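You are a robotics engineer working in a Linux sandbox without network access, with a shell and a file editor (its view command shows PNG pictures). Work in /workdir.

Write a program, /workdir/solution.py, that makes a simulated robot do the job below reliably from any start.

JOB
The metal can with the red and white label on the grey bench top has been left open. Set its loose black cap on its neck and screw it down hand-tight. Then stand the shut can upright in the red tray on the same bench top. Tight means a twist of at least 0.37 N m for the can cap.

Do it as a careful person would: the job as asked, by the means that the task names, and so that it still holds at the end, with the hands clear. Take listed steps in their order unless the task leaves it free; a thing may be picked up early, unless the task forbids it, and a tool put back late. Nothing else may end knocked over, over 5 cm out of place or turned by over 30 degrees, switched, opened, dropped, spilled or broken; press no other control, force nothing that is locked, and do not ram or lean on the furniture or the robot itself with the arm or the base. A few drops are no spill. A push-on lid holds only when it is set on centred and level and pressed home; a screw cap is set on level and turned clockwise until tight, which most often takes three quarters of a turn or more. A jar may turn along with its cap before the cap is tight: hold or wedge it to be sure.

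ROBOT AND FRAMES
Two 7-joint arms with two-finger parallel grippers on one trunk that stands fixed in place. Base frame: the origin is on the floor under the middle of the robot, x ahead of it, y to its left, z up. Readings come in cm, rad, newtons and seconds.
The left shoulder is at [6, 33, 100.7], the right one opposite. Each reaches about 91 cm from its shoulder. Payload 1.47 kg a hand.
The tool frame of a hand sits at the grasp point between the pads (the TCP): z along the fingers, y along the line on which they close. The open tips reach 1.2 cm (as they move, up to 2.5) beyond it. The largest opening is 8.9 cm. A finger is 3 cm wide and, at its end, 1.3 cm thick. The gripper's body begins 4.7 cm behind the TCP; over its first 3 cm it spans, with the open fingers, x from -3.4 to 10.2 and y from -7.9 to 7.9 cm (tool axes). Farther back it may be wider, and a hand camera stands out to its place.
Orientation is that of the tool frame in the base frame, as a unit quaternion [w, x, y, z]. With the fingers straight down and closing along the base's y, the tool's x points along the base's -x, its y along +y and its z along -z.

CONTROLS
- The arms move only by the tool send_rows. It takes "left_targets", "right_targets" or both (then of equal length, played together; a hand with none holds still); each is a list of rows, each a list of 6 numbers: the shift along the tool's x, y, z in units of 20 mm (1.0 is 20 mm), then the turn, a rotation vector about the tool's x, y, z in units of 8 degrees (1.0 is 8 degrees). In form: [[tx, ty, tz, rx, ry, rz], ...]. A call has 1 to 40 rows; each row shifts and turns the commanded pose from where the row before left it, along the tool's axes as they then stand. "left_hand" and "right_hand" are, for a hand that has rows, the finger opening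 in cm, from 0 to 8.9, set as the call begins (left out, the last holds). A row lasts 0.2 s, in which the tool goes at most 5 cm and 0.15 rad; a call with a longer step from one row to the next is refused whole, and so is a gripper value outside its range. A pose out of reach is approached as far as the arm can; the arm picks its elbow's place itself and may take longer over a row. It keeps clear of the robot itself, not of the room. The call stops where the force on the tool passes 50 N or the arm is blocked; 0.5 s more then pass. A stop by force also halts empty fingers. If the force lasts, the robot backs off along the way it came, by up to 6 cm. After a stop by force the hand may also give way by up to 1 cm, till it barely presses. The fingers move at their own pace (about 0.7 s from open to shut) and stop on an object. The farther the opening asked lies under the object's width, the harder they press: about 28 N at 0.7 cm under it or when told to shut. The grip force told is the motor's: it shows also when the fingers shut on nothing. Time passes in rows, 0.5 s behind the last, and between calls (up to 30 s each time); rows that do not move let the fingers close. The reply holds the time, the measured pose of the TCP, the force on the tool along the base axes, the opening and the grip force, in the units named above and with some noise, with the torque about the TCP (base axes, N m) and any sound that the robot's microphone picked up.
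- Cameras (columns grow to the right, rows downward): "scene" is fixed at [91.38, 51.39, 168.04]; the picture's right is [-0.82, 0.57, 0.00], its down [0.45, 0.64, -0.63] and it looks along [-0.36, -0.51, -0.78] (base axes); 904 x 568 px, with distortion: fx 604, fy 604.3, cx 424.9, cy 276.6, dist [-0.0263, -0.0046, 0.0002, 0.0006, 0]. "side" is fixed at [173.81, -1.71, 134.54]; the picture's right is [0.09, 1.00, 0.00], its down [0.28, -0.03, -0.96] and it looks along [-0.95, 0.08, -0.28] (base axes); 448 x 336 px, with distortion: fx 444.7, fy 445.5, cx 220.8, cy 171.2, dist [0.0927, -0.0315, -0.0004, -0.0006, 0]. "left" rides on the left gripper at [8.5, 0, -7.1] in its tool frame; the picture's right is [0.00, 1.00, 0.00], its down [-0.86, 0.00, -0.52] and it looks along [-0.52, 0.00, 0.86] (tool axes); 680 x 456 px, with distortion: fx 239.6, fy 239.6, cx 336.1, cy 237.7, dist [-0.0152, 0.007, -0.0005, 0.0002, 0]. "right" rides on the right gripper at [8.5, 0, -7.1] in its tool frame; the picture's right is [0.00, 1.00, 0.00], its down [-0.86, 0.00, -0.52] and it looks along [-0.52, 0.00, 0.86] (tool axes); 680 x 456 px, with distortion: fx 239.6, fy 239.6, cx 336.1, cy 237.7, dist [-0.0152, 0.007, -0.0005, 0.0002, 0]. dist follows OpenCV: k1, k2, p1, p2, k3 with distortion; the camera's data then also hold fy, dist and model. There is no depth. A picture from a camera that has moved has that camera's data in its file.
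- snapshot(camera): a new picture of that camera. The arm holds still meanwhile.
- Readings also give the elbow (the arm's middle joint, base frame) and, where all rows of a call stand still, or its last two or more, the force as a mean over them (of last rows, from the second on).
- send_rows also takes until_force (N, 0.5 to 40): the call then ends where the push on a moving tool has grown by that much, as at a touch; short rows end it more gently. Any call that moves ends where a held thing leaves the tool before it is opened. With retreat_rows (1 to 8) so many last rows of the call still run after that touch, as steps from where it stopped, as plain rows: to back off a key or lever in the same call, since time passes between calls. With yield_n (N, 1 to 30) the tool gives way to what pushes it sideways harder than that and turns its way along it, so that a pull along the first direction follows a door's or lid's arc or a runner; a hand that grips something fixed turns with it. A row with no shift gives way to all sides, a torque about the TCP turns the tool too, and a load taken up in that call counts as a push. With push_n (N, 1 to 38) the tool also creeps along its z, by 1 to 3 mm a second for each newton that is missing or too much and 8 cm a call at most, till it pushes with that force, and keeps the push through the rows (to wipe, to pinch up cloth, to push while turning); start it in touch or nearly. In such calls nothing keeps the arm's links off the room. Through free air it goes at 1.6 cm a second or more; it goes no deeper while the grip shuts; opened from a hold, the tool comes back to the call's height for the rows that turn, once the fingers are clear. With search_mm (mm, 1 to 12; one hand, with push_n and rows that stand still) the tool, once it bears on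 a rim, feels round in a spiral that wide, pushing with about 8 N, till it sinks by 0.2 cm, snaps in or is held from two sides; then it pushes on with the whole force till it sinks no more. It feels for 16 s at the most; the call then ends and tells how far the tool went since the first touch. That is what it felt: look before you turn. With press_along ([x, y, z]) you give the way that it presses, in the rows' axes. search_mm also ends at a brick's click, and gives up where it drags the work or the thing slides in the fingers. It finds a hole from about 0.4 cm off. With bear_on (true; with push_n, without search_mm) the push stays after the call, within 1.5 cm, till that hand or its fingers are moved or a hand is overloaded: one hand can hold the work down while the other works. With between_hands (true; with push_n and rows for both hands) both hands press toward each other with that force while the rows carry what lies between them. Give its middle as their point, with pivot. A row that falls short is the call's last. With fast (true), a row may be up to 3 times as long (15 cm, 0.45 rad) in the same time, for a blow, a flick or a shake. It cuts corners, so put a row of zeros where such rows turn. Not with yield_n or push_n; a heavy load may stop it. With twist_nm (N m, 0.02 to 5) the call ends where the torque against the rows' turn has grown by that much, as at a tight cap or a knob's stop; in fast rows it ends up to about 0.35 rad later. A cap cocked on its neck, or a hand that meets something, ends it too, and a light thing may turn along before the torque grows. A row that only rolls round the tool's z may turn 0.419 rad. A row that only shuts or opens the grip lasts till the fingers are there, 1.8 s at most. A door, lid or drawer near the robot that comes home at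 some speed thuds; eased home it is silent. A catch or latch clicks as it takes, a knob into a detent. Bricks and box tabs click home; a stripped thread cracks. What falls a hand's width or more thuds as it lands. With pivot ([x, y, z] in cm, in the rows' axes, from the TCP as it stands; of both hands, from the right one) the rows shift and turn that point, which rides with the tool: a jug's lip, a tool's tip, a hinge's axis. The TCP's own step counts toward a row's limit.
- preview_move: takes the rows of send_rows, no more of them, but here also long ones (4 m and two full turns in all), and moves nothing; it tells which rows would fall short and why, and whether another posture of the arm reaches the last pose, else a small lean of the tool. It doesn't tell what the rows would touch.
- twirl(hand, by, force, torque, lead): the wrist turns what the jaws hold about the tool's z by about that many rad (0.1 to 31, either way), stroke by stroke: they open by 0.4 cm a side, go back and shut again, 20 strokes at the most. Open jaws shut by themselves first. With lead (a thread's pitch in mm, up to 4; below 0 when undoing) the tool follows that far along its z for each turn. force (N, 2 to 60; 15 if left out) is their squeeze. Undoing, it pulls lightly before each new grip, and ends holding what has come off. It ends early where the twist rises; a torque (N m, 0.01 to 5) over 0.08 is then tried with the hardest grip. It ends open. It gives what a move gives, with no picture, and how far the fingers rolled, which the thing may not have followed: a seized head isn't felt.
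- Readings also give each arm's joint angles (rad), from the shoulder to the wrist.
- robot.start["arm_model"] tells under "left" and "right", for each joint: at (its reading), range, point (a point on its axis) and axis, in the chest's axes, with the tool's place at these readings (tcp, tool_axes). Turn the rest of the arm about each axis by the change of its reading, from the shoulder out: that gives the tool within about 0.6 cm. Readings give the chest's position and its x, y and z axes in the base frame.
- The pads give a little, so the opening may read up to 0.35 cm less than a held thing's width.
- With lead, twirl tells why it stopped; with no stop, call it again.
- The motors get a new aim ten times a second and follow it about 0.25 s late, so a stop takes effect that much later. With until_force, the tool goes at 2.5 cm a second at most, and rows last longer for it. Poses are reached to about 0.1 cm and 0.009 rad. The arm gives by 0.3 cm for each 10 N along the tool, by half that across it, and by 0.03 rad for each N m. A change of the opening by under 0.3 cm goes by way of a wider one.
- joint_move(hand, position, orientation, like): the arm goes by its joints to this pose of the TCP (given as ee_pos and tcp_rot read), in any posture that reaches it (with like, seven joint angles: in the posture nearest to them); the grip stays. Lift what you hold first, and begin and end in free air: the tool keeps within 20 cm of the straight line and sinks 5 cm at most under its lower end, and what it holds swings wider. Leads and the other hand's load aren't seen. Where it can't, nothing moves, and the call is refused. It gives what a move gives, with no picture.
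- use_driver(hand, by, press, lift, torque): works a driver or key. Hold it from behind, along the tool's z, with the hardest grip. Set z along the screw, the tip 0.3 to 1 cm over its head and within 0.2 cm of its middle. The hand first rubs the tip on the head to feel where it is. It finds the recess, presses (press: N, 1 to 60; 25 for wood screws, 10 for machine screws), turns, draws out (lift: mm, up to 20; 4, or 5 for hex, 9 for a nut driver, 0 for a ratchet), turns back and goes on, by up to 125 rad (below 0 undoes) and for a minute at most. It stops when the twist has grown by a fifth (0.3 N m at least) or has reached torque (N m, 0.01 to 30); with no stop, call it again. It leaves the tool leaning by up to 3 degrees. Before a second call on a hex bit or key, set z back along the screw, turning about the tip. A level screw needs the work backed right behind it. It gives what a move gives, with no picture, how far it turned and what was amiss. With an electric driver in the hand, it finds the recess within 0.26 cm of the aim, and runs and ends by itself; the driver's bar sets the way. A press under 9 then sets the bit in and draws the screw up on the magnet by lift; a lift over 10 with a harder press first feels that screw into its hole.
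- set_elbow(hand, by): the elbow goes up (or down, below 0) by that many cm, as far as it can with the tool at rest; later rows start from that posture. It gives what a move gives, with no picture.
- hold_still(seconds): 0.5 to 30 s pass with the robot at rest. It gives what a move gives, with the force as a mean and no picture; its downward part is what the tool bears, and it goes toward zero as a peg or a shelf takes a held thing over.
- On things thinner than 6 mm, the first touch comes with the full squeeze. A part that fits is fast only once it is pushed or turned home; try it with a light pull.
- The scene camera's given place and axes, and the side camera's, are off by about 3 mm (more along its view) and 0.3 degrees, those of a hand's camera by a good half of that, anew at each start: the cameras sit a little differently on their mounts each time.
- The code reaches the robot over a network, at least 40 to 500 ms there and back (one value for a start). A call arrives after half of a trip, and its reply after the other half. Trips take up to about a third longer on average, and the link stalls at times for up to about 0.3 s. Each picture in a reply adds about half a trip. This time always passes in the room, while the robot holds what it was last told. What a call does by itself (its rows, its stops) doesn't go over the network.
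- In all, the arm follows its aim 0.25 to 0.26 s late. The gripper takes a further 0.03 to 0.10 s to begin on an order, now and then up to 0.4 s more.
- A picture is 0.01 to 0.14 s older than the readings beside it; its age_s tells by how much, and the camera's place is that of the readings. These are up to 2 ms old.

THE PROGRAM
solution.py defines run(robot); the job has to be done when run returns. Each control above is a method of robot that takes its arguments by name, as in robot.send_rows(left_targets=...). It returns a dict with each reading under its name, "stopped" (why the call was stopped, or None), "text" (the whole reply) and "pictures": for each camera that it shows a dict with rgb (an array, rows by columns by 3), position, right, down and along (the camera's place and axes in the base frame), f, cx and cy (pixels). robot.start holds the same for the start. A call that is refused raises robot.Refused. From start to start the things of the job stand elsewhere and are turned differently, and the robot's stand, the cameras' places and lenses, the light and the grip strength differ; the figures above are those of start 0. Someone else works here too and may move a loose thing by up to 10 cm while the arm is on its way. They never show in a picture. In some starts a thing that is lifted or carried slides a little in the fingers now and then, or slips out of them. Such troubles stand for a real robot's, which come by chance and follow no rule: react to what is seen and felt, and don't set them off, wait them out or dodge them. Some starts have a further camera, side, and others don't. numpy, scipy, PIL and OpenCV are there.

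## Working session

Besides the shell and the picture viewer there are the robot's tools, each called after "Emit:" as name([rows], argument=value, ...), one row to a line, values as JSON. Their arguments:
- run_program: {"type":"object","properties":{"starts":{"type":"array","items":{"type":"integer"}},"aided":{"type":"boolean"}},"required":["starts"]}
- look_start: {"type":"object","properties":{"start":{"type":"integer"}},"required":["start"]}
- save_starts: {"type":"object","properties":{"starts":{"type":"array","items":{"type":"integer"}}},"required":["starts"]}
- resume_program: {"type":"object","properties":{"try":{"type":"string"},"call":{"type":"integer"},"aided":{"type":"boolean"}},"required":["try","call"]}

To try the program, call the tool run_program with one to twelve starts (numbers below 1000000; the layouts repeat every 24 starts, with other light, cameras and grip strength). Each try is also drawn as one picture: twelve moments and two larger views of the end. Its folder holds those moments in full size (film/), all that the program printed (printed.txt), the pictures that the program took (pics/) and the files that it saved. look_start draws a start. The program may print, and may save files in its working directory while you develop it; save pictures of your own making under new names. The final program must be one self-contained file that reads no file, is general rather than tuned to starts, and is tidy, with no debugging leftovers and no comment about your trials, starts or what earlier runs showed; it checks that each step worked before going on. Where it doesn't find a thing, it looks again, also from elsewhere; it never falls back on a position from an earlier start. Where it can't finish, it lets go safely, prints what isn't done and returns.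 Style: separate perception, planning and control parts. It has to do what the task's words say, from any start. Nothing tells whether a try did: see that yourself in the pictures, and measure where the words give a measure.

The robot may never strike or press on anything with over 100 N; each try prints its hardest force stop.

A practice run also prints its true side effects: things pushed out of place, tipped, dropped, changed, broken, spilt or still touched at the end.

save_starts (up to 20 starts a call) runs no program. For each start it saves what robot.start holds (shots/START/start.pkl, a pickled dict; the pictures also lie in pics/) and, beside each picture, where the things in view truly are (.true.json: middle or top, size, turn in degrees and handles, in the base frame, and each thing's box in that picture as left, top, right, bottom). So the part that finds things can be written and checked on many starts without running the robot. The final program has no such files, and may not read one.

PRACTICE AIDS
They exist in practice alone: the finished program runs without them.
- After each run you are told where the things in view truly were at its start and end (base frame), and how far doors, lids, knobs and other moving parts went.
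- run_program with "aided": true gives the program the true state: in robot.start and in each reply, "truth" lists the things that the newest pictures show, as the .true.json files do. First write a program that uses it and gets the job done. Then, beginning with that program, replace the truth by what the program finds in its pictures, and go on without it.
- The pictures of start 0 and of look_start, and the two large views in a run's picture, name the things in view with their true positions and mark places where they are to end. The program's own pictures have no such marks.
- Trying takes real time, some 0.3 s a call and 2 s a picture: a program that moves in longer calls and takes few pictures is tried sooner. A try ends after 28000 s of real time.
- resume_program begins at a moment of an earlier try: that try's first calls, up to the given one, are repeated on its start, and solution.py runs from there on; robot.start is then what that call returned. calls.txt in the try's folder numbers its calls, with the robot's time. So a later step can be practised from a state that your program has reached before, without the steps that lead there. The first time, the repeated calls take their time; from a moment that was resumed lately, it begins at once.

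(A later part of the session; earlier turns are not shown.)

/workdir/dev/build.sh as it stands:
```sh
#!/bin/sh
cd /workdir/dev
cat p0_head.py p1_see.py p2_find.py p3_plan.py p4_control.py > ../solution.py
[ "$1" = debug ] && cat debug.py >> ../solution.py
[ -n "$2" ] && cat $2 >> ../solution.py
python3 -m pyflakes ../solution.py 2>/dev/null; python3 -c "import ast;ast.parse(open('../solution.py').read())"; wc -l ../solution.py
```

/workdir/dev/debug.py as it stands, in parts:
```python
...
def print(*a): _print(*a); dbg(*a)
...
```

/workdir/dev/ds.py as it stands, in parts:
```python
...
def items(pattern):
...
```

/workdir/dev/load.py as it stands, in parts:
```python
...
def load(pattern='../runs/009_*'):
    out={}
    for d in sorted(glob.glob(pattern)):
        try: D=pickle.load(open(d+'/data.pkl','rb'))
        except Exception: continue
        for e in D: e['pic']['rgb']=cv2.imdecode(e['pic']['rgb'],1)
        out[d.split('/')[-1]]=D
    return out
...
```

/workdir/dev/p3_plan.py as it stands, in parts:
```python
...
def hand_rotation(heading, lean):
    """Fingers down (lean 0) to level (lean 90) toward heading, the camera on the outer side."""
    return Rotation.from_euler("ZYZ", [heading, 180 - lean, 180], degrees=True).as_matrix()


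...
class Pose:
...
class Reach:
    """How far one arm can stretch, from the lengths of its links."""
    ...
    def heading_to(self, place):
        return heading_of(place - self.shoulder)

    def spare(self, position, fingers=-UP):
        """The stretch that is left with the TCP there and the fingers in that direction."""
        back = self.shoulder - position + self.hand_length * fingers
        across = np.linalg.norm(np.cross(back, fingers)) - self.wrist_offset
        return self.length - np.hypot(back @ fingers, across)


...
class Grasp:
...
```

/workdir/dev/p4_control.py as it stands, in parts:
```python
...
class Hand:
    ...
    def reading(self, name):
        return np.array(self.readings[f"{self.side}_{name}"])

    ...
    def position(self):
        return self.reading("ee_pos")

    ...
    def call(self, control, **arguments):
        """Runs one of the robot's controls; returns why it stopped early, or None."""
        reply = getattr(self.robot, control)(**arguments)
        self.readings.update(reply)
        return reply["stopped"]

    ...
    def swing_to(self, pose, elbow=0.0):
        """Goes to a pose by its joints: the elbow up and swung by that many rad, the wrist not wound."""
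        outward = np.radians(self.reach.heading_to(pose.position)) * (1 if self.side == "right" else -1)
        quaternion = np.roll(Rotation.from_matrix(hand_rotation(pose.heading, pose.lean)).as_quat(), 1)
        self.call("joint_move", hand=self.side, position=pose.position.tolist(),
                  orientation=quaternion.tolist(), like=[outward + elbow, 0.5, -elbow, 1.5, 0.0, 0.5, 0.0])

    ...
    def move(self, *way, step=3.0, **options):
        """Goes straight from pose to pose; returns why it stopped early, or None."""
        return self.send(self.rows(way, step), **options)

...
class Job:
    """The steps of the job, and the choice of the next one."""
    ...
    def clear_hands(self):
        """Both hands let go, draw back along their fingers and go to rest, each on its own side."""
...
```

```bash
cd /workdir/runs; cat 022_start17/printed.txt; awk '/tightened/{f=1} f' 022_start17/log.txt | cut -c1-230 | grep -v "find_thing\|find_tray" | head -170
```

```text
The cap is tightened to 0.66 N m.
Setback: the left hand lost what it held
Setback: the right hand lost what it held
Done: the can is shut tight and stands in the tray.
The cap is tightened to 0.66 N m.
== clear_hands
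  #70 [181] r send_ 6  p=[ 64.16  -4.72 105.71] F=[ 1.  0. -0.] Tz=0.02 w=6.25 q=-0.8  
  #71 [182] r send_ 1  p=[ 64.15  -4.72 105.71] F=[-1. -0.  0.] Tz=-0.01 w=6.25 q=-0.8  
  #72 [186] r send_ 16 {'right_hand': 8.9} p=[ 49.97 -48.09 117.86] F=[-0. -1.  0.] Tz=-0.01 w=8.88 q=-1.2  
  #73 [188] r joint 0  p=[ 49.98 -47.98 117.98] F=[ 0. -1. -0.] Tz=0.0 w=8.88 q=[ 0.2 -0.5 -0.6  2.1  0.4  1.  -1. ]  
  #74 [190] l send_ 3 {'left_hand': 8.9} p=[64.33 -4.83 86.88] F=[ 0.  0. -0.] Tz=0.0 w=8.89 q=1.1  
  #75 [192] l send_ 6  p=[57.14 -1.52 87.91] F=[ 0.  1. -0.] Tz=-0.03 w=8.89 q=1.1  
  #76 [194] l send_ 6  p=[ 57.08  -1.53 104.82] F=[ 0. -0.  0.] Tz=-0.01 w=8.89 q=1.0  
  #77 [199] l send_ 18 {'left_hand': 8.9} p=[ 49.97  48.   117.83] F=[-1.  0. -1.] Tz=0.02 w=8.89 q=2.0  
  #78 [204] l joint 0  p=[ 49.99  48.04 118.04] F=[ 0. -0.  0.] Tz=-0.03 w=8.89 q=[ 0.2 -0.5 -0.6  2.1  0.4  1.  -1. ]  
== survey
  #79 [207] r send_ 10  p=[ 54.08 -20.   115.9 ] F=[1. 0. 0.] Tz=0.02 w=8.88 q=-0.1  
  #80 [210] l send_ 9  p=[ 54.1   24.04 116.02] F=[ 1. -1.  0.] Tz=0.02 w=8.89 q=-0.1  
  #81 snap right
  #82 snap left
      read_scene -> Scene(bench=np.float64(79.89748146319046), edge=55.0, tray=Tray(centre=array([72.4 , 19.69, 79.89]), heading=np.float64(90.39347819779289)), can=array([64.27, -4.76, 79.9 ]), cap=None) (2.3s)
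== move_can
== take_can
  #83 [218] l send_ 9  p=[ 49.89  48.01 118.08] F=[-0.  1. -1.] Tz=-0.01 w=8.89 q=-1.0  
  #84 [220] r joint 0  p=[ 53.49 -10.1  109.9 ] F=[ 0.  0. -0.] Tz=0.03 w=8.88 q=[-0.  -0.4  0.6  2.4  0.9  0.1 -0.7]  
      preview every row is in reach
  #85 [222] r send_ 3 {'right_hand': 8.9} p=[ 53.51 -10.21 101.51] F=[-0.  0.  0.] Tz=0.05 w=8.88 q=-0.9  
  #86 snap right
      refine_can_from_side -> [64.4  -4.73 79.89] (0.0s)
  #87 [224] r send_ 3 {'right_hand': 8.9} p=[56.33 -8.48 95.8 ] F=[0. 1. 1.] Tz=-0.04 w=8.88 q=0.4  
  #88 snap right
      refine_can_from_side -> [64.37 -4.71 79.9 ] (0.0s)
      tray_has_moved -> False (0.1s)
  #89 [227] r send_ 2  p=[58.85 -7.57 94.18] F=[ 0. -1. -1.] Tz=0.0 w=8.88 q=0.6  
  #90 [228] r send_ 1  p=[58.6  -7.45 94.06] F=[0. 1. 0.] Tz=-0.01 w=8.88 q=0.6  
  #91 [232] r send_ 8 {'until_force': 4} p=[63.78 -4.98 90.21] F=[-1.  0.  0.] Tz=0.02 w=8.88 q=0.7  
  #92 [233] r send_ 4 {'right_hand': 0.0} p=[63.77 -5.02 90.21] F=[ 0. -0.  0.] Tz=0.02 w=7.87 q=0.7  
  #93 [236] r send_ 10  p=[72.01 -0.57 91.45] F=[-1. -0.  1.] Tz=0.01 w=7.87 q=0.9  
        TRUE ment can [72.3, -0.4, 88.4] 0 -71.0
        TRUE can cap [72.3, -0.4, 96.4] 0 0.0
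  #94 [238] r send_ 5 {'until_force': 3} p=[72.01 -0.6  91.45] F=[0. 0. 2.] Tz=0.0 w=7.87 q=0.9 stopped in row 2 (right hand): the force on the tool changed by as much as was asked; the  
  #95 [240] r send_ 3 {'right_hand': 8.9} p=[72.03 -0.48 91.49] F=[ 0.  0. -0.] Tz=0.01 w=8.88 q=0.9  
== clear_hands
  #96 [242] r send_ 6  p=[66.08 -3.47 95.98] F=[ 0.  0. -0.] Tz=-0.03 w=8.88 q=0.8  
  #97 [243] r send_ 3  p=[ 66.03  -3.41 104.79] F=[-0.  0. -0.] Tz=-0.03 w=8.88 q=0.7  
  #98 [248] r send_ 17 {'right_hand': 8.9} p=[ 49.97 -47.82 118.09] F=[ 0.  1. -1.] Tz=-0.05 w=8.88 q=-0.4  
  #99 [252] r joint 0  p=[ 50.02 -48.03 117.94] F=[1. 0. 0.] Tz=0.01 w=8.88 q=[ 0.2 -0.5 -0.6  2.1  0.4  1.  -1. ]  
  #100 [254] l joint 0  p=[ 49.99  48.09 118.01] F=[-0. -1. -1.] Tz=-0.03 w=8.89 q=[ 0.2 -0.5 -0.6  2.1  0.3  1.  -1. ]  
== survey
  #101 [256] r send_ 10  p=[ 54.04 -20.09 116.06] F=[ 0. -1. -0.] Tz=0.0 w=8.88 q=-0.1  
  #102 [259] l send_ 9  p=[ 54.04  24.02 116.02] F=[ 0. -1.  1.] Tz=-0.01 w=8.89 q=-0.1  
  #103 snap right
  #104 snap left
      read_scene -> Scene(bench=np.float64(79.89748146319046), edge=55.0, tray=Tray(centre=array([72.44, 19.68, 79.81]), heading=np.float64(90.39561497165553)), can=array([72.35, -0.41, 79.9 ]), cap=None) (2.1s)
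== move_can
== take_can
  #105 [266] r send_ 10  p=[ 49.94 -48.01 117.96] F=[-0.  0.  0.] Tz=-0.04 w=8.88 q=-1.0  
  #106 [268] l joint 0  p=[ 60.39   1.08 109.91] F=[-0.  0. -1.] Tz=-0.01 w=8.89 q=[ 1.4  0.  -0.9  2.  -1.   0.4  1.2]  
      preview every row is in reach
  #107 [270] l send_ 3 {'left_hand': 8.9} p=[ 60.5    1.03 101.47] F=[-0. -1.  0.] Tz=0.02 w=8.89 q=1.6  
  #108 snap left
      refine_can_from_side -> [72.5  -0.51 79.89] (0.0s)
  #109 [273] l send_ 3 {'left_hand': 8.9} p=[63.68  0.49 95.99] F=[ 1. -0. -0.] Tz=0.0 w=8.89 q=1.7  
  #110 snap left
      refine_can_from_side -> [72.48 -0.52 79.9 ] (0.0s)
      tray_has_moved -> False (0.1s)
  #111 [275] l send_ 2  p=[66.14  0.22 94.13] F=[0. 0. 0.] Tz=-0.01 w=8.89 q=1.7  
  #112 [279] l send_ 8 {'until_force': 4} p=[71.82 -0.52 90.15] F=[0. 1. 1.] Tz=-0.02 w=8.89 q=1.6  
  #113 [281] l send_ 4 {'left_hand': 0.0} p=[71.87 -0.53 90.18] F=[ 1. -0.  1.] Tz=0.02 w=7.94 q=1.6  
        TRUE ment can [72.3, -0.6, 88.4] 0 -71.0
        TRUE can cap [72.3, -0.6, 96.4] 0 0.0
  #114 [284] l send_ 16  p=[ 72.23   2.86 101.29] F=[ 2.  2. -1.] Tz=-0.14 w=0.0 q=1.2 stopped in row 9 (left hand): the held thing left the tool; the commanded pose is now the  
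        TRUE ment can [71.0, 0.9, 88.4] 0 -86.0
        TRUE can cap [71.0, 0.9, 96.4] 0 -14.0
Setback: the left hand lost what it held
== clear_hands
  #115 [284] r joint 0  p=[ 50.02 -47.98 117.97] F=[ 0.  0. -0.] Tz=-0.02 w=8.88 q=[ 0.2 -0.5 -0.6  2.1  0.4  0.9 -1. ]  
  #116 [287] l send_ 3 {'left_hand': 6.2} p=[ 72.03   2.42 101.22] F=[ 0. -0. -0.] Tz=0.0 w=6.22 q=1.2  
  #117 [289] l send_ 6  p=[ 65.49   3.22 105.72] F=[-0. -0.  0.] Tz=0.02 w=6.22 q=1.3  
  #118 [290] l send_ 1  p=[ 65.54   3.23 105.73] F=[ 0. -0.  0.] Tz=0.0 w=6.22 q=1.3  
  #119 [295] l send_ 17 {'left_hand': 8.9} p=[ 49.67  47.95 117.87] F=[ 0. -0.  0.] Tz=0.01 w=8.87 q=-0.3  
  #120 [298] l joint 0  p=[ 49.97  48.02 117.98] F=[ 0.  0. -0.] Tz=0.07 w=8.87 q=[ 0.2 -0.5 -0.6  2.1  0.4  0.9 -1. ]  
== survey
  #121 [300] r send_ 10  p=[ 54.11 -20.03 116.12] F=[ 0.  0. -1.] Tz=-0.04 w=8.88 q=-0.1  
  #122 [303] l send_ 9  p=[ 54.02  24.09 115.92] F=[0. 1. 1.] Tz=-0.02 w=8.87 q=-0.1  
  #123 snap right
  #124 snap left
      read_scene -> Scene(bench=np.float64(79.89748146319046), edge=55.0, tray=Tray(centre=array([72.48, 19.78, 79.81]), heading=np.float64(90.62083347776584)), can=array([71.22,  0.87, 79.9 ]), cap=None) (2.0s)
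== move_can
== take_can
  #125 [309] l send_ 9  p=[ 50.18  47.79 117.83] F=[-0. -1.  0.] Tz=0.0 w=8.87 q=-1.0  
  #126 [312] r joint 0  p=[ 62.85  -8.64 109.93] F=[ 0. -0.  0.] Tz=-0.01 w=8.88 q=[ 0.4 -0.  -0.1  2.   1.3  0.4 -1.5]  
      preview every row is in reach
  #127 [314] r send_ 3 {'right_hand': 8.9} p=[ 62.78  -8.57 102.11] F=[ 1.  0. -1.] Tz=-0.01 w=8.88 q=-1.9  
  #128 snap right
      refine_can_from_side -> [71.24  1.   79.89] (0.0s)
  #129 [316] r send_ 3 {'right_hand': 8.9} p=[65.12 -5.95 95.16] F=[0. 0. 0.] Tz=-0.02 w=8.88 q=-2.1  
  #130 snap right
      refine_can_from_side -> [71.32  1.06 79.9 ] (0.0s)
      tray_has_moved -> False (0.1s)
  #131 [318] r send_ 2  p=[66.78 -4.03 93.47] F=[0. 0. 0.] Tz=-0.04 w=8.88 q=-2.1  
  #132 [319] r send_ 1  p=[66.87 -3.88 93.54] F=[-0. -0. -0.] Tz=0.02 w=8.88 q=-2.1  
  #133 [323] r send_ 7 {'until_force': 4} p=[71.03  0.57 90.27] F=[ 0.  0. -0.] Tz=0.0 w=8.88 q=-2.1  
  #134 [324] r send_ 1 {'until_force': 4} p=[70.94  0.56 90.04] F=[-1. -1. -0.] Tz=-0.02 w=8.88 q=-2.1  
  #135 [326] r send_ 4 {'right_hand': 0.0} p=[70.93  0.61 90.05] F=[-1.  0.  0.] Tz=0.02 w=7.69 q=-2.1  
  #136 [329] r send_ 15  p=[ 71.24  12.4  101.02] F=[-1.  1. -0.] Tz=-0.14 w=0.0 q=-1.4 stopped in row 13 (right hand): the held thing left the tool; the commanded pose is now th 
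        TRUE ment can [72.6, 6.4, 88.5] 1 -77.0
        TRUE rts tray [72.2, 25.7, 84.2] 0 -93.0
        TRUE can cap [72.5, 6.3, 96.4] 1 -6.0
Setback: the right hand lost what it held
== clear_hands
  #137 [331] r send_ 3 {'right_hand': 6.2} p=[ 71.52  11.99 101.15] F=[ 0. -0.  0.] Tz=0.0 w=6.23 q=-1.4  
        TRUE can cap [72.7, 6.5, 96.4] 0 -5.0
  #138 [333] r send_ 6  p=[ 67.01   6.78 105.1 ] F=[-0.  1.  0.] Tz=-0.01 w=6.23 q=-1.5  
  #139 [334] r send_ 1  p=[ 66.93   6.85 105.13] F=[-0.  2.  0.] Tz=-0.02 w=6.23 q=-1.5  
  #140 [339] r send_ 20 {'right_hand': 8.9} p=[ 50.06 -48.08 117.71] F=[-0.  0.  0.] Tz=0.01 w=8.88 q=-1.1  
  #141 [340] r joint 0  p=[ 49.96 -48.03 117.97] F=[0. 0. 1.] Tz=-0.03 w=8.88 q=[ 0.2 -0.5 -0.6  2.1  0.4  1.  -1. ]  
  #142 [342] l joint 0  p=[ 49.96  48.03 118.06] F=[0. 0. 0.] Tz=0.03 w=8.87 q=[ 0.2 -0.5 -0.6  2.1  0.4  1.  -1. ]  
== survey
  #143 [344] r send_ 10  p=[ 54.17 -20.04 115.83] F=[ 0. -1.  0.] Tz=0.03 w=8.88 q=-0.1  
  #144 [347] l send_ 9  p=[ 54.03  24.03 116.  ] F=[-0. -0. -0.] Tz=-0.02 w=8.87 q=-0.1  
  #145 snap right
  #146 snap left
      read_scene -> Scene(bench=np.float64(79.89748146319046), edge=55.0, tray=Tray(centre=array([72.2 , 25.74, 79.95]), heading=np.float64(86.80985788562508)), can=array([72.77,  6.64, 79.9 ]), cap=None) (2.0s)
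== move_can
== take_can
  #147 [354] r send_ 10  p=[ 49.82 -47.94 118.13] F=[ 0. -1. -1.] Tz=0.02 w=8.88 q=-1.0  
  #148 [355] l joint 0  p=[ 61.54  11.11 109.94] F=[ 0. -0. -0.] Tz=0.0 w=8.87 q=[-0.2 -0.1  0.6  2.2  0.4  0.  -0.3]  
      preview every row is in reach
  #149 [358] l send_ 3 {'left_hand': 8.9} p=[ 61.52  11.16 101.57] F=[ 0.  0. -0.] Tz=-0.04 w=8.87 q=-0.7  
  #150 snap left
      refine_can_from_side -> [72.97  6.52 79.9 ] (0.0s)
  #151 [360] l send_ 3 {'left_hand': 8.9} p=[64.85  9.61 95.82] F=[0. 0. 1.] Tz=0.02 w=8.87 q=-0.8  
  #152 snap left
      refine_can_from_side -> [72.96  6.37 79.91] (0.0s)
      tray_has_moved -> False (0.1s)
  #153 [362] l send_ 1  p=[66.91  8.62 94.14] F=[-1. -0. -0.] Tz=0.01 w=8.87 q=-0.8  
  #154 [363] l send_ 1  p=[67.12  8.71 94.09] F=[-0.  1.  0.] Tz=0.01 w=8.87 q=-0.9  
  #155 [366] l send_ 7 {'until_force': 4} p=[72.36  6.58 90.12] F=[-0.  1. -1.] Tz=-0.01 w=8.87 q=-0.9  
  #156 [368] l send_ 4 {'left_hand': 0.0} p=[72.41  6.63 90.17] F=[2. 2. 3.] Tz=0.02 w=7.92 q=-0.9  
  #157 [372] l send_ 15  p=[ 71.81  25.94 100.95] F=[-0. -1. -1.] Tz=-0.02 w=7.82 q=-1.6  
        TRUE ment can [72.1, 25.8, 99.1] 1 -72.0
        TRUE can cap [72.0, 25.9, 107.1] 1 -1.0
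  #158 [378] l send_ 24 {'until_force': 3} p=[71.59 26.03 90.68] F=[0. 0. 0.] Tz=0.01 w=7.7 q=-2.3 stopped in row 24 (left hand): the force on the tool changed by as much as was asked; the  
        TRUE ment can [71.8, 26.0, 88.8] 0 -68.0
        TRUE can cap [71.8, 26.0, 96.8] 0 3.0
  #159 [380] l send_ 3 {'left_hand': 8.9} p=[71.59 26.04 90.68] F=[ 0. -0.  0.] Tz=0.0 w=8.93 q=-2.3  
== clear_hands
  #160 [381] r joint 0  p=[ 50.   -48.03 118.05] F=[-1.  1. -0.] Tz=-0.01 w=8.88 q=[ 0.2 -0.5 -0.6  2.1  0.4  1.  -1. ]  
  #161 [383] l send_ 6  p=[65.45 28.45 95.29] F=[ 0. -0.  0.] Tz=0.04 w=8.93 q=-2.1  
  #162 [384] l send_ 4  p=[ 65.43  28.57 104.78] F=[-1.  0. -0.] Tz=0.01 w=8.93 q=-1.4  
  #163 [387] l send_ 10 {'left_hand': 8.9} p=[ 50.12  47.95 118.13] F=[ 0. -1.  1.] Tz=-0.01 w=8.93 q=-1.2  
  #164 [389] l joint 0  p=[ 50.01  48.   117.98] F=[-0.  0.  0.] Tz=-0.01 w=8.93 q=[ 0.2 -0.5 -0.6  2.1  0.4  0.9 -1. ]  
== survey
  #165 [392] r send_ 10  p=[ 53.87 -19.87 115.94] F=[ 0. -0.  0.] Tz=-0.02 w=8.88 q=-0.1  
  #166 [395] l send_ 9  p=[ 53.8   24.14 116.09] F=[-1. -0.  0.] Tz=-0.04 w=8.93 q=-0.1  
  #167 snap right
  #168 snap left
      read_scene -> None (2.0s)
  #169 [401] r send_ 6  p=[ 65.96 -32.15 115.95] F=[-1.  0. -1.] Tz=-0.02 w=8.88 q=-0.3  
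  #170 [403] l send_ 6  p=[ 66.06  11.99 116.05] F=[ 0. -0. -0.] Tz=-0.01 w=8.93 q=0.3  
  #171 snap right
  #172 snap left
      read_scene -> Scene(bench=np.float64(79.89748146319046), edge=55.0, tray=Tray(centre=array([72.23, 25.89, 79.9 ]), heading=np.float64(86.82270541366547)), can=array([72.12, 26.29, 79.9 ]), cap=None) (3.6s)
Done: the can is shut tight and stands in the tray.
```

```bash
cd /workdir/dev; cat exp13.py; cat exp12.py; cat t_plan.py; head -c 1500 ../runs/022_start21/calls.txt; python3 -c "
import pickle,numpy as np
s=pickle.load(open('/workdir/runs/022_start21/data.pkl','rb'))['start']
for k,v in s['arm_model']['left'].items(): print(k,v)
"; grep -n "Setback\|tray_has_moved\|Refus" ../runs/022_start19/log.txt ../runs/022_start20/log.txt
```

```text
def experiment(spy):
    job=Job(spy); job.clear_hands(); job.bench=80.; P=job.planner
    class Stop(Exception): pass
    real=Hand.line_up
    def fake(self,start,*way):
        out=[]
        for elbow in (0,-.9,.9):
            try: self.swing_to(start,elbow)
            except spy.Refused as e: out.append('REFUSED '+str(e)[:150]); continue
            rep=spy.preview_move(**{f'{self.side}_targets':self.rows(way,step=25)})
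            ok='fall short' not in rep['text']; out.append(f"{self.reading('joint angles').round(1)} {'ok' if ok else rep['text'][:200]}")
            if ok: break
        dbg('LINE',tag,self.side,start.position.round(),round(start.heading),start.lean,*out)
        if not hasattr(job,'k'): job.k=1; print(list(rep.keys()),rep['text'])
        self.swing_to(job.RESTS[self.side]); raise Stop
    Hand.line_up=fake
    def attempt(f,*a):
        try: f(*a)
        except Stop: pass
    for i,s,edge,tc,ty,can,cap in pickle.load(open('/workdir/dev/layouts.pkl','rb')):
        sc=Scene(80,max(edge,55),Tray(tc,ty),can,cap); w=P.work_place(sc,cap)
        if w is None:
            w=P.work_place(sc,None); pk=P.parking_places(sc,w)[0]; g=P.shifting_cap_grasp(sc,pk); tag=f'{i} park'; attempt(job.move_cap,sc,g,pk); sc.cap=cap=pk; w=P.work_place(sc,cap)
        tag=f'{i} towork'; attempt(job.move_can,sc,w); sc.can=w
        hold=P.hold_grasp(sc,w,cap); tag=f'{i} hold'; attempt(job.take_can,hold,sc)
        g=P.upright_cap_grasp(cap,tray_blocks(sc.tray)+can_blocks(w)+holding_hand_blocks(w,hold.heading)); above=Pose(P.overhead(cap),g.heading)
        tag=f'{i} cap'; attempt(job.look_down_on,w,OPEN_CAN,above,g.pose(cap),above,g.pose(w,up=CAN_HEIGHT)); sc.cap=None
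        for k in range(2):
            b=P.next_place_for_shut_can(sc); tag=f'{i} tray{k}'; attempt(job.move_can,sc,b)
            if in_tray(sc.tray,b): break
            sc.can=b
def experiment(spy):
    job=Job.__new__(Job); st=pickle.load(open('/workdir/runs/018_start5/data.pkl','rb'))['start']
    hand=Hand.__new__(Hand); hand.robot=spy; hand.readings=dict(spy.start); hand.side='right'; hand.reach=Reach(st,'right'); hand.trail=[]
    def show(): print(hand.position,hand.reading('joint angles'),hand.reading('elbow'),[l[:400] for l in hand.readings['text'].split('\n') if not l.startswith(('left_','right_','chest','t:'))])
    show(); p=hand.pose; print(p)
    goal=replace(p,position=np.array([71.5,17.6,91.5]))
    d=(goal.position-p.position)@hand.rotation/2/11
    print(spy.r.preview_move(right_targets=[[*d,0,0,0]]*11)['text'][:600])
    for s in np.linspace(p.position,goal.position,7)[1:]:
        hand.move(replace(p,position=s),step=2); show()
exec(open('p0_head.py').read()+open('p1_see.py').read()+open('p2_find.py').read()+open('p3_plan.py').read())
from load import *
import time,os
if not os.path.exists('layouts.pkl'):
    L=[]
    for i in range(24):
        s=pickle.load(open(f'../shots/{i}/start.pkl','rb'))
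        th={t['name']:t for f in glob.glob(f'../shots/{i}/pics/*.true.json') for t in json.load(open(f))['things']}
        V=[View(p) for p in s['pictures'].values()]
        can=np.array(th['empty cement can']['centre'][:2]+[80.]); tr=th['red parts tray']
        cap=find_thing(V,LOOSE_CAP,80,near=np.array([72,-20]),not_behind=can); edge=find_front_edge(V,80)
        if cap is None: print(i,'no cap'); cap=np.array([72,-20,80.])
        L.append((i,{k:v for k,v in s.items() if k!='pictures'},round(edge/5)*5,np.array(tr['centre'][:2]+[80.]),tr['yaw'],can,cap))
    pickle.dump(L,open('layouts.pkl','wb'))
def G(g): return g and f'{g.side[0]} h{g.heading:.0f} l{g.lean} r{g.room:.1f}'
for i,s,edge,tc,ty,can,cap in pickle.load(open('layouts.pkl','rb')):
    sc=Scene(80,edge,Tray(tc,ty),can,cap)
    P=Planner(s); t0=time.time()
    here=P.work_room(sc,can,cap); w=P.work_place(sc,cap)
    o=f'{i} edge {edge} can {can[:2].round()} cap {cap[:2].round()} tray {tc[:2].round()} here {here and round(here,1)} '
    if w is None:
        w=P.work_place(sc,None); pk=P.parking_places(sc,w); g=P.shifting_cap_grasp(sc,pk[0])
        o+=f'PARK {pk[0][:2]} {G(g)} '; sc.cap=cap=pk[0]; w=P.work_place(sc,cap)
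    if here: w=can
    g=P.carry_grasp(sc,w)
    o+=f'| work {w[:2]} {G(g)} lift {P.carry_height(sc,w):.1f} '
    sc.can=w; sc.cap=None
    for k in range(2):
        b=P.next_place_for_shut_can(sc)
        if b is None: o+='NONE'; break
        o+=f'| {b[:2].round()} {G(P.carry_grasp(sc,b))} {P.carry_height(sc,b):.1f} '
        if in_tray(sc.tray,b): break
        sc.can=b
    print(o,round(time.time()-t0,1))
1 2.8 s joint_move
2 5.3 s joint_move
3 8.0 s send_rows
4 10.4 s send_rows
5 10.5 s snapshot
6 10.8 s snapshot
7 21.8 s send_rows
8 22.6 s send_rows
9 24.4 s joint_move
10 24.4 s preview_move
11 25.6 s send_rows
12 25.7 s snapshot
13 27.2 s send_rows
14 27.3 s snapshot
15 28.5 s send_rows
16 29.4 s send_rows
17 32.7 s send_rows
18 33.7 s send_rows
19 35.3 s send_rows
20 38.9 s send_rows
21 40.6 s send_rows
22 42.0 s send_rows
23 43.8 s send_rows
24 46.5 s send_rows
25 51.8 s send_rows
26 59.1 s joint_move
27 59.9 s joint_move
28 63.3 s send_rows
29 65.7 s send_rows
30 65.8 s snapshot
31 66.0 s snapshot
32 70.0 s send_rows
33 71.8 s send_rows
34 71.8 s snapshot
35 72.1 s snapshot
36 78.2 s send_rows
37 80.9 s joint_move
38 81.0 s preview_move
39 82.4 s send_rows
40 82.5 s snapshot
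41 84.3 s send_rows
42 84.3 s snapshot
43 85.5 s send_rows
44 86.3 s send_rows
45 89.8 s send_rows
46 90.6 s send_rows
47 92.2 s send_rows
48 94.4 s joint_move
49 94.5 s preview_move
50 96.0 s send_rows
51 96.1 s snapshot
52 100.1 s send_rows
53 100.2 s snapshot
54 102.6 s send_rows
55 102.7 s snapshot
56 105.5 s send_rows
57 106.3 s send_rows
58 107.9 s send_rows
59 108.9 s send_rows
60 110.7 s send_rows
61 113.5 s send_rows
62 115.3 s send_rows
63 132.6 s send_rows
64 132.7 s snapshot
65 135.1 s send_rows
66 138.7 s send_rows
67 139.9 s send_rows
68 166.1 s twirl
69 167.8 s send_rows
70 169.6 s send_rows
71 170.9 s send_rows
72 172.3 s send_rows
73 173.7 s send_rows
74 175.8 s send_rows
75 176.7 s at [0.82659, -0.2337, -0.16738, 1.6811, -0.03892, 1.69087, -2.48291]
range [[-3.05433, 3.05433], [-2.02458, 2.05949], [-3.05433, 3.05433], [-0.05236, 3.15905], [-3.05433, 3.05433], [-1.65806, 3.10669], [-3.05433, 3.05433]]
point [[6.0, 33.0, 0.0], [6.0, 33.0, 0.0], [1.4, 37.99, 28.5], [5.46, 34.88, 29.7], [31.79, 14.87, 41.5], [31.79, 14.87, 41.5], [37.8, 10.22, 31.8]]
axis [[0.0, 0.0, -1.0], [0.7356, 0.6774, 0.0], [0.1569, -0.1704, -0.9728], [0.6155, 0.7872, -0.0386], [-0.785, 0.6078, -0.1199], [0.6123, 0.7907, 0.0], [-0.0001, 0.0001, 1.0]]
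slides [False, False, False, False, False, False, False]
tcp [37.8, 10.21, 16.82]
tool_axes [[-1.0, 0.0003, -0.0001], [0.0003, 1.0, -0.0001], [0.0001, -0.0001, -1.0]]
../runs/022_start19/log.txt:39:      tray_has_moved -> False (0.1s)
../runs/022_start19/log.txt:75:Setback: it found no way there; nothing moved
../runs/022_start19/log.txt:107:      tray_has_moved -> False (0.1s)
../runs/022_start19/log.txt:187:      tray_has_moved -> False (0.1s)
../runs/022_start19/log.txt:227:      tray_has_moved -> False (0.0s)
../runs/022_start19/log.txt:236:Setback: the right hand lost what it held
../runs/022_start19/log.txt:264:      tray_has_moved -> False (0.1s)
../runs/022_start20/log.txt:30:      tray_has_moved -> False (0.0s)
../runs/022_start20/log.txt:64:      tray_has_moved -> False (0.0s)
../runs/022_start20/log.txt:140:      tray_has_moved -> True (0.1s)
../runs/022_start20/log.txt:141:Setback: the tray is no longer where it was
../runs/022_start20/log.txt:168:      tray_has_moved -> True (0.1s)
../runs/022_start20/log.txt:169:Setback: the tray is no longer where it was
../runs/022_start20/log.txt:196:      tray_has_moved -> False (0.0s)
../runs/022_start20/log.txt:235:      tray_has_moved -> False (0.1s)
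```

```bash
cd /workdir/dev; cat > kin.py <<'EOF'
from dl import *
class Arm:
    def __init__(s,start,side):
        m=start['arm_model'][side]; s.at=np.array(m['at']); s.rng=np.array(m['range']); s.pt=np.array(m['point'])+start['chest position']; s.ax=np.array(m['axis'])
        s.tcp=np.array(m['tcp'])+start['chest position']; s.R=np.array(m['tool_axes']).T
    def fk(s,q):
        R=np.eye(3); t=np.zeros(3); pts=[];axs=[]
        for i in range(7):
            p=R@s.pt[i]+t; a=R@s.ax[i]; pts.append(p); axs.append(a)
            Q=Rotation.from_rotvec(a*(q[i]-s.at[i])).as_matrix()
            R=Q@R; t=Q@(t-p)+p
        return R@s.tcp+t,R@s.R,np.array(pts),np.array(axs)
    def ik(s,pos,rot,q,n=60,like=None):
        q=np.array(q,float)
        for k in range(n):
            p,R,pts,axs=s.fk(q)
            e=np.r_[(pos-p)/30,Rotation.from_matrix(rot@R.T).as_rotvec()]
            J=np.vstack([np.cross(axs,p-pts).T/30,axs.T])
            Ji=J.T@np.linalg.inv(J@J.T+1e-3*np.eye(6))
            d=Ji@e
            if like is not None and k<n-10: d+=0.5*(np.eye(7)-Ji@J)@(like-q)
            d*=min(1,.4/np.abs(d).max()); q=np.clip(q+d,*s.rng.T)
            if like is None and np.abs(e).max()<1e-3: break
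        return q,np.abs(e).max()
if __name__=='__main__':
    st=pickle.load(open('/workdir/runs/022_start21/data.pkl','rb'))['start']
    for side,pose in (('right',Pose(np.array([57.9,-8.4,110.]),40,55)),('right',Pose(np.array([70.2,18.5,101.]),40,55)),('left',Pose(np.array([60.4,1.1,110.]),-8,55))):
        A=Arm(st,side); re=Reach(st,side)
        out=np.radians(re.heading_to(pose.position))*(1 if side=='right' else -1)
        print(side,pose,re.spare(pose.position,hand_rotation(pose.heading,pose.lean)[:,2]))
        for like in ([out,.5,0,1.5,0,.5,0],[out-.9,.5,.9,1.5,0,.5,0],[out+.9,.5,-.9,1.5,0,.5,0],[out-1,1.3,1.4,1.8,1,.8,-1],[out-1,1.3,1.4,1.8,-1,.8,1],[out-1,1.3,1.4,1.8,0,.8,0],[out-1,1.3,1.4,1.8,2,.8,-2],[out-1,1.3,1.4,1.8,-2,.8,2]):
            like=np.array(like); q,e=A.ik(pose.position,hand_rotation(pose.heading,pose.lean),like,like=like)
            print(like.round(1),'->',q.round(1),round(e,3),A.fk(q)[2][3].round(),A.fk(q)[2][5].round())
EOF
python3 kin.py
```

```text
right Pose(position=array([ 57.9,  -8.4, 110. ]), heading=40, lean=55) 27.05501935080639
[0.4 0.5 0.  1.5 0.  0.5 0. ] -> [ 0.7 -0.2 -0.3  2.2  0.9  0.2 -1. ] 0.0 [  7. -34. 130.] [ 37. -18. 121.]
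[-0.5  0.5  0.9  1.5  0.   0.5  0. ] -> [-1.5  0.5  1.9  2.3 -0.6  0.1  0.1] 0.0 [ 12. -44. 128.] [ 40. -25. 118.]
[ 1.3  0.5 -0.9  1.5  0.   0.5  0. ] -> [ 1.5 -0.3 -1.   2.3 -0.   0.1 -0.3] 0.0 [ 10. -41. 129.] [ 38. -22. 118.]
[-0.6  1.3  1.4  1.8  1.   0.8 -1. ] -> [-1.8  0.3  2.2  2.3  0.3  0.1 -0.6] 0.0 [  9. -39. 130.] [ 37. -21. 119.]
[-0.6  1.3  1.4  1.8 -1.   0.8  1. ] -> [-1.1  1.1  1.9  2.2 -1.5  0.7  0.6] 0.0 [ 21. -54. 115.] [ 43. -27. 119.]
[-0.6  1.3  1.4  1.8  0.   0.8  0. ] -> [-1.5  0.5  1.9  2.3 -0.7  0.2  0.2] 0.0 [ 12. -45. 127.] [ 40. -25. 118.]
[-0.6  1.3  1.4  1.8  2.   0.8 -2. ] -> [-0.9  0.7  1.8  1.8  2.  -0.7 -2.6] 0.0 [ 21. -43. 124.] [ 43. -16. 129.]
[-0.6  1.3  1.4  1.8 -2.   0.8  2. ] -> [-1.1  1.3  2.   2.2 -1.6  0.9  0.6] 0.0 [ 24. -55. 110.] [ 43. -27. 119.]
right Pose(position=array([ 70.2,  18.5, 101. ]), heading=40, lean=55) 6.545911865217697
[0.7 0.5 0.  1.5 0.  0.5 0. ] -> [ 0.6  0.8  0.   1.3  0.   0.1 -0. ] 0.0 [ 25. -18. 118.] [ 51.   3. 109.]
[-0.2  0.5  0.9  1.5  0.   0.5  0. ] -> [ 0.5  0.8  0.2  1.3 -0.4  0.1  0.3] 0.0 [ 27. -21. 118.] [ 53.   1. 109.]
[ 1.6  0.5 -0.9  1.5  0.   0.5  0. ] -> [ 0.8  0.8 -0.2  1.3  0.4  0.1 -0.4] 0.0 [ 23. -16. 118.] [ 50.   5. 109.]
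[-0.3  1.3  1.4  1.8  1.   0.8 -1. ] -> [ 0.8  0.8 -0.1  1.3  0.4  0.1 -0.3] 0.0 [ 24. -17. 118.] [ 50.   5. 109.]
[-0.3  1.3  1.4  1.8 -1.   0.8  1. ] -> [ 0.   1.1  1.2  1.2 -1.6  0.6  0.7] 0.0 [ 33. -28. 111.] [ 55.  -0. 110.]
[-0.3  1.3  1.4  1.8  0.   0.8  0. ] -> [ 0.3  0.8  0.5  1.2 -0.8  0.2  0.5] 0.0 [ 29. -23. 117.] [ 54.   0. 110.]
[-0.3  1.3  1.4  1.8  2.   0.8 -2. ] -> [ 0.6  1.3  1.4  0.2  1.7 -0.9 -3. ] 0.185 [ 27. -13. 107.] [ 55.   6. 116.]
[-0.3  1.3  1.4  1.8 -2.   0.8  2. ] -> [-0.   1.3  1.4  1.2 -1.8  0.7  0.7] 0.0 [ 34. -29. 108.] [ 55.  -0. 110.]
left Pose(position=array([ 60.4,   1.1, 110. ]), heading=-8, lean=55) 21.136943700518835
[0.5 0.5 0.  1.5 0.  0.5 0. ] -> [ 0.6  0.  -0.   2.  -1.   0.4  1.3] 0.0 [ 11.  30. 130.] [ 40.  11. 122.]
[-0.4  0.5  0.9  1.5  0.   0.5  0. ] -> [-0.3  0.   0.9  2.  -1.1  0.4  1.3] 0.0 [ 12.  30. 130.] [ 40.  11. 122.]
[ 1.4  0.5 -0.9  1.5  0.   0.5  0. ] -> [ 2.   0.5 -1.6  2.1  0.3  0.2  0.3] 0.0 [  4.  18. 126.] [ 37.   7. 118.]
[-0.5  1.3  1.4  1.8  1.   0.8 -1. ] -> [-1.1 -0.7  1.5  2.   0.8  0.3 -0.1] 0.0 [  3.  14. 123.] [ 36.   4. 118.]
[-0.5  1.3  1.4  1.8 -1.   0.8  1. ] -> [-0.8  0.6  1.7  1.9 -1.6  1.   1.4] 0.0 [ 22.  41. 125.] [ 41.  11. 123.]
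[-0.5  1.3  1.4  1.8  0.   0.8  0. ] -> [-1.1 -0.4  1.6  2.1 -0.1  0.2  0.6] 0.0 [  5.  20. 128.] [ 37.   9. 119.]
[-0.5  1.3  1.4  1.8  2.   0.8 -2. ] -> [ 0.1  0.5  1.   1.5  1.7 -1.  -1.8] 0.0 [ 23.  27. 125.] [ 40.  -4. 125.]
[-0.5  1.3  1.4  1.8 -2.   0.8  2. ] -> [-0.7  0.9  1.8  1.9 -1.8  1.2  1.4] 0.0 [ 26.  43. 121.] [ 41.  11. 123.]
```

```bash
cd /workdir/dev; cat > exp14.py <<'EOF'
def experiment(spy):
    job=Job(spy); job.clear_hands(); job.bench=80.
    def show(hand,t): print(t,hand.position.round(1),hand.reading('joint angles').round(1),hand.reading('elbow').round())
    for side,heading,a,b in (('right',40,(67,-1),(70.5,18.8)),('right',25,(66,-7),(67,-1)),('left',-8,(72,0),(72,20)),('left',-20,(86,5),(66,-7)),('right',20,(86,-5),(66,-7))):
        hand=job.hands[side]; g=Grasp(side,heading,55,10.2,0.6); a=np.array([*a,95.]); b=np.array([*b,95.])
        for like in ([-1.2,1.3,1.7,1.8,-1.8,.9,.7],[-1.2,1.9,1.7,1.8,-2.2,.9,.7]):
            start=g.pose(a,14,5); like=np.array(like); like[0]+=np.radians(hand.reach.heading_to(start.position))*(1 if side=='right' else -1)
            quaternion = np.roll(Rotation.from_matrix(hand_rotation(start.heading, start.lean)).as_quat(), 1)
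            try: hand.call('joint_move',hand=side,position=start.position.tolist(),orientation=quaternion.tolist(),like=like.tolist())
            except spy.Refused as e: print('refused',e); continue
            show(hand,f'{side} start')
            for p in (g.pose(a,10),g.pose(a),g.pose(a,up=11),g.pose(b,up=11),g.pose(b),g.pose(b,8)):
                hand.move(p); show(hand,f'   {np.linalg.norm(p.position-hand.position):.1f}')
            hand.move(job.RESTS[side]); show(hand,'  rest')
            hand.swing_to(job.RESTS[side])
EOF
./build.sh debug exp14.py
```

```text
1274 ../solution.py
```

Emit:
run_program(starts=[21], aided=true)

```text
start 21: the program ran to its end; ended at 213 s after 92 calls; force stops 0; side effects: none; picture: runs/023_start21/film.png
truly, at the start (base frame, cm): empty cement can middle [83.6, -5.4, 88.4], turned 32.0 degrees; red parts tray middle [70.7, 18.8, 84.2], turned 69.0 degrees
truly, at the end (base frame, cm): empty cement can middle [83.6, -5.4, 88.4], turned 32.0 degrees; red parts tray middle [70.7, 18.8, 84.2], turned 69.0 degrees
] [-0.6  1.1  1.6  1.4 -1.7  0.9  0.7] [ 31.  43. 113.]
   0.2 [ 85.5   5.1 105.4] [-0.2  1.3  1.5  1.  -1.8  0.8  0.6] [ 35.  35. 109.]
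   0.4 [ 85.3   5.5 116.4] [-0.1  1.2  1.6  0.7 -1.6  1.   0.3] [ 33.  29. 112.]
   0.5 [ 65.2  -7.  115.8] [-0.4  0.9  1.7  1.5 -1.7  1.1  1. ] [ 29.  37. 119.]
   0.3 [ 65.6  -6.6 105.2] [-0.4  1.   1.6  1.7 -1.9  1.   1.2] [ 31.  39. 116.]
   0.3 [ 59.2  -4.7 110.1] [-0.6  0.9  1.8  1.9 -1.8  1.1  1.3] [ 27.  41. 119.]
  rest [ 50.   47.7 117.8] [-1.7  1.5  2.4  2.  -1.1  1.5  0. ] [  5.  62. 105.]
left start [ 74.6   9.1 118.1] [-0.4  0.4  0.8  1.5 -0.6  0.4  0.3] [ 21.  35. 127.]
   0.2 [ 77.8   8.  111.1] [-0.2  0.5  0.6  1.5 -0.7  0.3  0.5] [ 25.  33. 124.]
   0.1 [ 85.5   5.3 105.2] [ 0.   0.9  0.5  1.1 -0.8  0.4  0.4] [ 32.  30. 116.]
   0.3 [ 85.2   5.1 116.2] [ 0.1  0.9  0.6  0.7 -0.6  0.7  0.2] [ 31.  27. 116.]
   0.4 [ 65.8  -6.8 116. ] [ 0.1  0.3  0.6  1.6 -0.9  0.5  0.8] [ 19.  28. 127.]
   0.2 [ 65.5  -6.9 105. ] [ 0.2  0.4  0.4  1.7 -1.2  0.3  1.3] [ 21.  28. 126.]
   0.2 [ 59.1  -4.4 109.8] [ 0.1  0.1  0.5  1.9 -1.   0.3  1.1] [ 13.  30. 129.]
  rest [ 50.4  47.8 118.5] [ 0.5 -0.6 -0.8  2.1  0.1  0.9 -0.8] [ -5.  42. 127.]
right start [ 74.6  -9.1 118.2] [-0.6  1.   1.8  1.5 -1.6  1.   0.7] [ 29. -44. 116.]
   0.1 [ 77.8  -8.  110.8] [-0.6  1.1  1.6  1.4 -1.7  0.9  0.7] [ 31. -43. 113.]
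   0.2 [ 85.6  -5.3 105.3] [-0.2  1.3  1.5  1.  -1.8  0.8  0.6] [ 35. -35. 109.]
   0.2 [ 85.3  -5.1 116.3] [-0.   1.2  1.6  0.6 -1.6  1.   0.3] [ 33. -29. 112.]
   0.3 [ 65.2  -7.2 116. ] [-0.9  1.   1.9  1.8 -1.7  1.   0.9] [ 25. -48. 118.]
   0.4 [ 65.7  -7.4 105.4] [-0.9  1.1  1.7  2.  -1.9  0.9  1.1] [ 26. -49. 115.]
   0.2 [ 59.3  -9.3 109.6] [-1.1  1.   1.9  2.2 -1.8  1.   1.1] [ 22. -52. 117.]
  rest [ 49.8 -47.8 118.4] [-1.8  1.5  2.4  2.  -1.1  1.4  0. ] [  4. -62. 106.]
right start [ 74.7  -9.2 118.3] [-0.4  0.4  0.8  1.5 -0.6  0.4  0.3] [ 21. -34. 126.]
   0.3 [ 77.7  -8.3 111.1] [-0.2  0.5  0.7  1.5 -0.7  0.3  0.5] [ 24. -34. 124.]
   0.5 [ 85.2  -4.9 105. ] [ 0.   0.9  0.5  1.1 -0.8  0.4  0.4] [ 31. -30. 116.]
   0.1 [ 85.6  -5.2 116.2] [ 0.1  0.9  0.6  0.7 -0.6  0.7  0.2] [ 32. -27. 115.]
   0.4 [ 65.5  -6.8 116.2] [-0.5  0.   0.9  1.9 -0.3  0.2  0.3] [ 12. -32. 130.]
   0.4 [ 65.5  -7.6 105.3] [-0.2  0.2  0.5  2.  -1.1  0.   1. ] [ 16. -33. 129.]
   0.2 [ 59.3  -9.3 109.6] [-0.1 -0.2  0.5  2.3  0.   0.   0.1] [  6. -30. 130.]
  rest [ 49.7 -48.2 118. ] [ 0.2 -0.5 -0.6  2.1  0.3  0.9 -1. ] [ -4. -38. 128.]
```

```bash
cd /workdir/dev; head -52 ../runs/023_start21/printed.txt
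```

```text
right start [ 57.8  -8.8 118.2] [ 0.2  0.1 -0.   1.4 -2.6 -0.8  2.4] [ 15. -31. 129.]
   0.3 [ 60.5  -6.7 110.9] [ 0.2  0.2  0.   1.6 -2.4 -0.6  2.2] [ 17. -30. 128.]
   0.2 [ 66.4  -1.5 105.3] [ 0.3  0.5 -0.   1.3 -2.4 -0.5  2.2] [ 23. -27. 124.]
   0.5 [ 66.4  -1.  116.1] [ 0.5  0.7 -0.3  0.7 -2.5 -0.9  2.6] [ 26. -24. 121.]
   17.8 [ 66.7   0.9 116. ] [ 0.5  0.8 -0.4  0.4 -2.5 -1.   2.7] [ 29. -23. 117.]
   17.7 [ 66.9   3.4 114.1] [ 0.6  0.8 -0.5  0.5 -2.4 -1.   2.7] [ 28. -22. 117.]
   7.9 [ 66.2   7.  112.6] [ 0.8  0.9 -1.2  0.6 -1.7 -1.1  2.6] [ 27. -19. 116.]
  rest [ 50.  -48.  118.1] [ 0.3  0.3 -1.4  1.5 -2.  -1.5  1.7] [ 18. -34. 128.]
right start [ 57.8  -8.8 118.2] [ 0.3  0.1 -0.   1.4 -2.6 -0.8  2.4] [ 15. -31. 129.]
   0.2 [ 60.   -6.6 111. ] [ 0.2  0.2  0.   1.6 -2.4 -0.6  2.2] [ 16. -31. 129.]
   0.2 [ 66.7  -1.4 105.2] [ 0.3  0.5 -0.   1.3 -2.4 -0.5  2.2] [ 24. -27. 124.]
   0.1 [ 66.6  -1.4 116.1] [ 0.5  0.7 -0.3  0.7 -2.5 -0.9  2.6] [ 26. -25. 121.]
   18.1 [ 66.9   0.5 116. ] [ 0.5  0.8 -0.4  0.4 -2.5 -1.   2.7] [ 29. -23. 117.]
   18.5 [ 67.    2.7 114.6] [ 0.7  0.9 -1.1  0.6 -1.8 -1.1  2.6] [ 28. -21. 117.]
   7.6 [ 66.2   7.2 112.6] [ 0.7  1.  -1.1  0.4 -1.8 -1.1  2.7] [ 29. -20. 115.]
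  rest [ 50.1 -47.8 117.9] [ 0.3  0.3 -1.3  1.5 -2.  -1.5  1.7] [ 17. -34. 128.]
right start [ 55.1 -12.1 118.3] [-1.2  1.1  2.2  2.2 -1.5  1.   0.8] [ 18. -55. 117.]
   0.2 [ 57.9 -10.8 111. ] [-1.2  1.1  2.   2.2 -1.7  0.9  0.9] [ 20. -54. 116.]
   0.3 [ 65.7  -7.2 105.4] [-0.9  1.1  1.7  2.  -1.8  0.8  1. ] [ 26. -50. 114.]
   0.3 [ 65.6  -7.4 116. ] [-0.9  1.   1.9  1.8 -1.6  0.9  0.8] [ 26. -48. 117.]
   0.3 [ 66.3  -1.1 116.1] [-0.7  1.   1.8  1.7 -1.6  1.   0.9] [ 28. -44. 118.]
   0.1 [ 66.3  -1.2 105.2] [-0.7  1.1  1.6  1.9 -1.9  0.8  1.1] [ 29. -45. 116.]
   0.1 [ 60.5  -4.  109.9] [-0.9  1.   1.9  2.  -1.7  0.9  1.1] [ 25. -49. 118.]
  rest [ 50.2 -48.  118.1] [-1.8  1.5  2.3  2.  -1.1  1.4 -0. ] [  4. -62. 107.]
right start [ 55.  -12.1 118.2] [ 0.5 -0.4 -0.1  2.3 -0.   0.3 -0. ] [  1. -37. 130.]
   0.2 [ 58.1 -11.  110.9] [ 0.6 -0.2 -0.2  2.3  0.   0.  -0.1] [  6. -34. 130.]
   0.4 [ 65.3  -6.9 105.3] [ 0.6  0.1 -0.2  2.1  0.6 -0.1 -0.5] [ 14. -28. 129.]
   0.3 [ 65.3  -7.3 116. ] [ 0.8  0.  -0.4  2.   0.1  0.2 -0.1] [ 11. -31. 130.]
   0.3 [ 66.8  -1.3 116.3] [ 0.9  0.1 -0.4  1.8  0.   0.2  0.1] [ 14. -28. 129.]
   0.3 [ 66.4  -1.  105.3] [ 0.8  0.3 -0.3  2.   0.2 -0.  -0.1] [ 15. -26. 128.]
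   0.2 [ 60.4  -4.2 109.7] [ 1.3 -0.  -0.8  2.2 -0.5  0.1  0.5] [ 10. -32. 130.]
  rest [ 50.2 -48.3 118.1] [ 1.  -1.  -0.9  2.1 -0.6  1.  -0.3] [ -4. -55. 118.]
left start [ 60.1   1.7 118.3] [-0.7  0.8  1.9  1.8 -1.6  1.3  1.2] [ 25.  42. 122.]
   0.3 [ 63.3   1.1 110.7] [-0.6  0.9  1.7  1.8 -1.8  1.2  1.3] [ 27.  42. 120.]
   0.1 [ 71.3   0.1 105.2] [-0.4  1.   1.5  1.6 -1.9  1.1  1.3] [ 31.  39. 116.]
   0.3 [ 71.4   0.3 116.4] [-0.4  0.9  1.6  1.4 -1.8  1.2  1.1] [ 30.  37. 118.]
   0.1 [ 71.4  20.2 116.3] [-1.   1.   1.9  1.8 -1.7  1.   0.9] [ 23.  51. 117.]
   0.4 [ 71.5  19.8 105.3] [-1.   1.1  1.7  1.9 -1.9  0.9  1.1] [ 24.  53. 114.]
   0.3 [ 64.8  21.3 109.7] [-1.2  1.1  1.9  2.1 -1.8  1.   1.1] [ 19.  55. 116.]
  rest [ 50.1  47.6 117.9] [-1.8  1.5  2.3  2.  -1.1  1.4 -0. ] [  3.  62. 107.]
left start [ 60.    1.6 118.3] [ 0.6 -0.  -0.   1.9 -0.8  0.5  1. ] [ 10.  31. 130.]
   0.1 [ 63.3   1.2 110.9] [ 0.6  0.1 -0.   1.9 -1.   0.4  1.2] [ 13.  29. 129.]
   0.3 [ 71.4   0.3 104.9] [ 0.5  0.4 -0.1  1.6 -1.   0.3  1.2] [ 20.  25. 126.]
   0.1 [ 71.4   0.1 116.3] [ 0.5  0.3  0.1  1.5 -0.7  0.5  0.8] [ 19.  26. 127.]
   0.3 [ 71.7  20.  116.4] [ 0.1  0.1  0.1  1.9 -0.2  0.3  0.2] [ 14.  32. 130.]
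   0.3 [ 71.2  20.1 105. ] [ 0.2  0.2 -0.1  2.  -0.5 -0.1  0.5] [ 16.  31. 129.]
   0.2 [ 64.9  21.  110. ] [ 0.2 -0.1 -0.   2.2 -0.4  0.   0.4] [  9.  33. 131.]
  rest [ 49.9  47.8 118. ] [ 0.6 -0.7 -0.8  2.1 -0.   0.9 -0.7] [ -5.  45. 125.]
left start [ 74.6   9.1 118.3] [-0.6  1.   1.8  1.4 -1.6  1.   0.7] [ 29.  43. 116.]
   0.2 [ 77.8   8.  110.8] [-0.6  1.1  1.6  1.4 -1.7  0.9  0.7] [ 31.  43. 113.]
   0.2 [ 85.5   5.1 105.4] [-0.2  1.3  1.5  1.  -1.8  0.8  0.6] [ 35.  35. 109.]
   0.4 [ 85.3   5.5 116.4] [-0.1  1.2  1.6  0.7 -1.6  1.   0.3] [ 33.  29. 112.]
```

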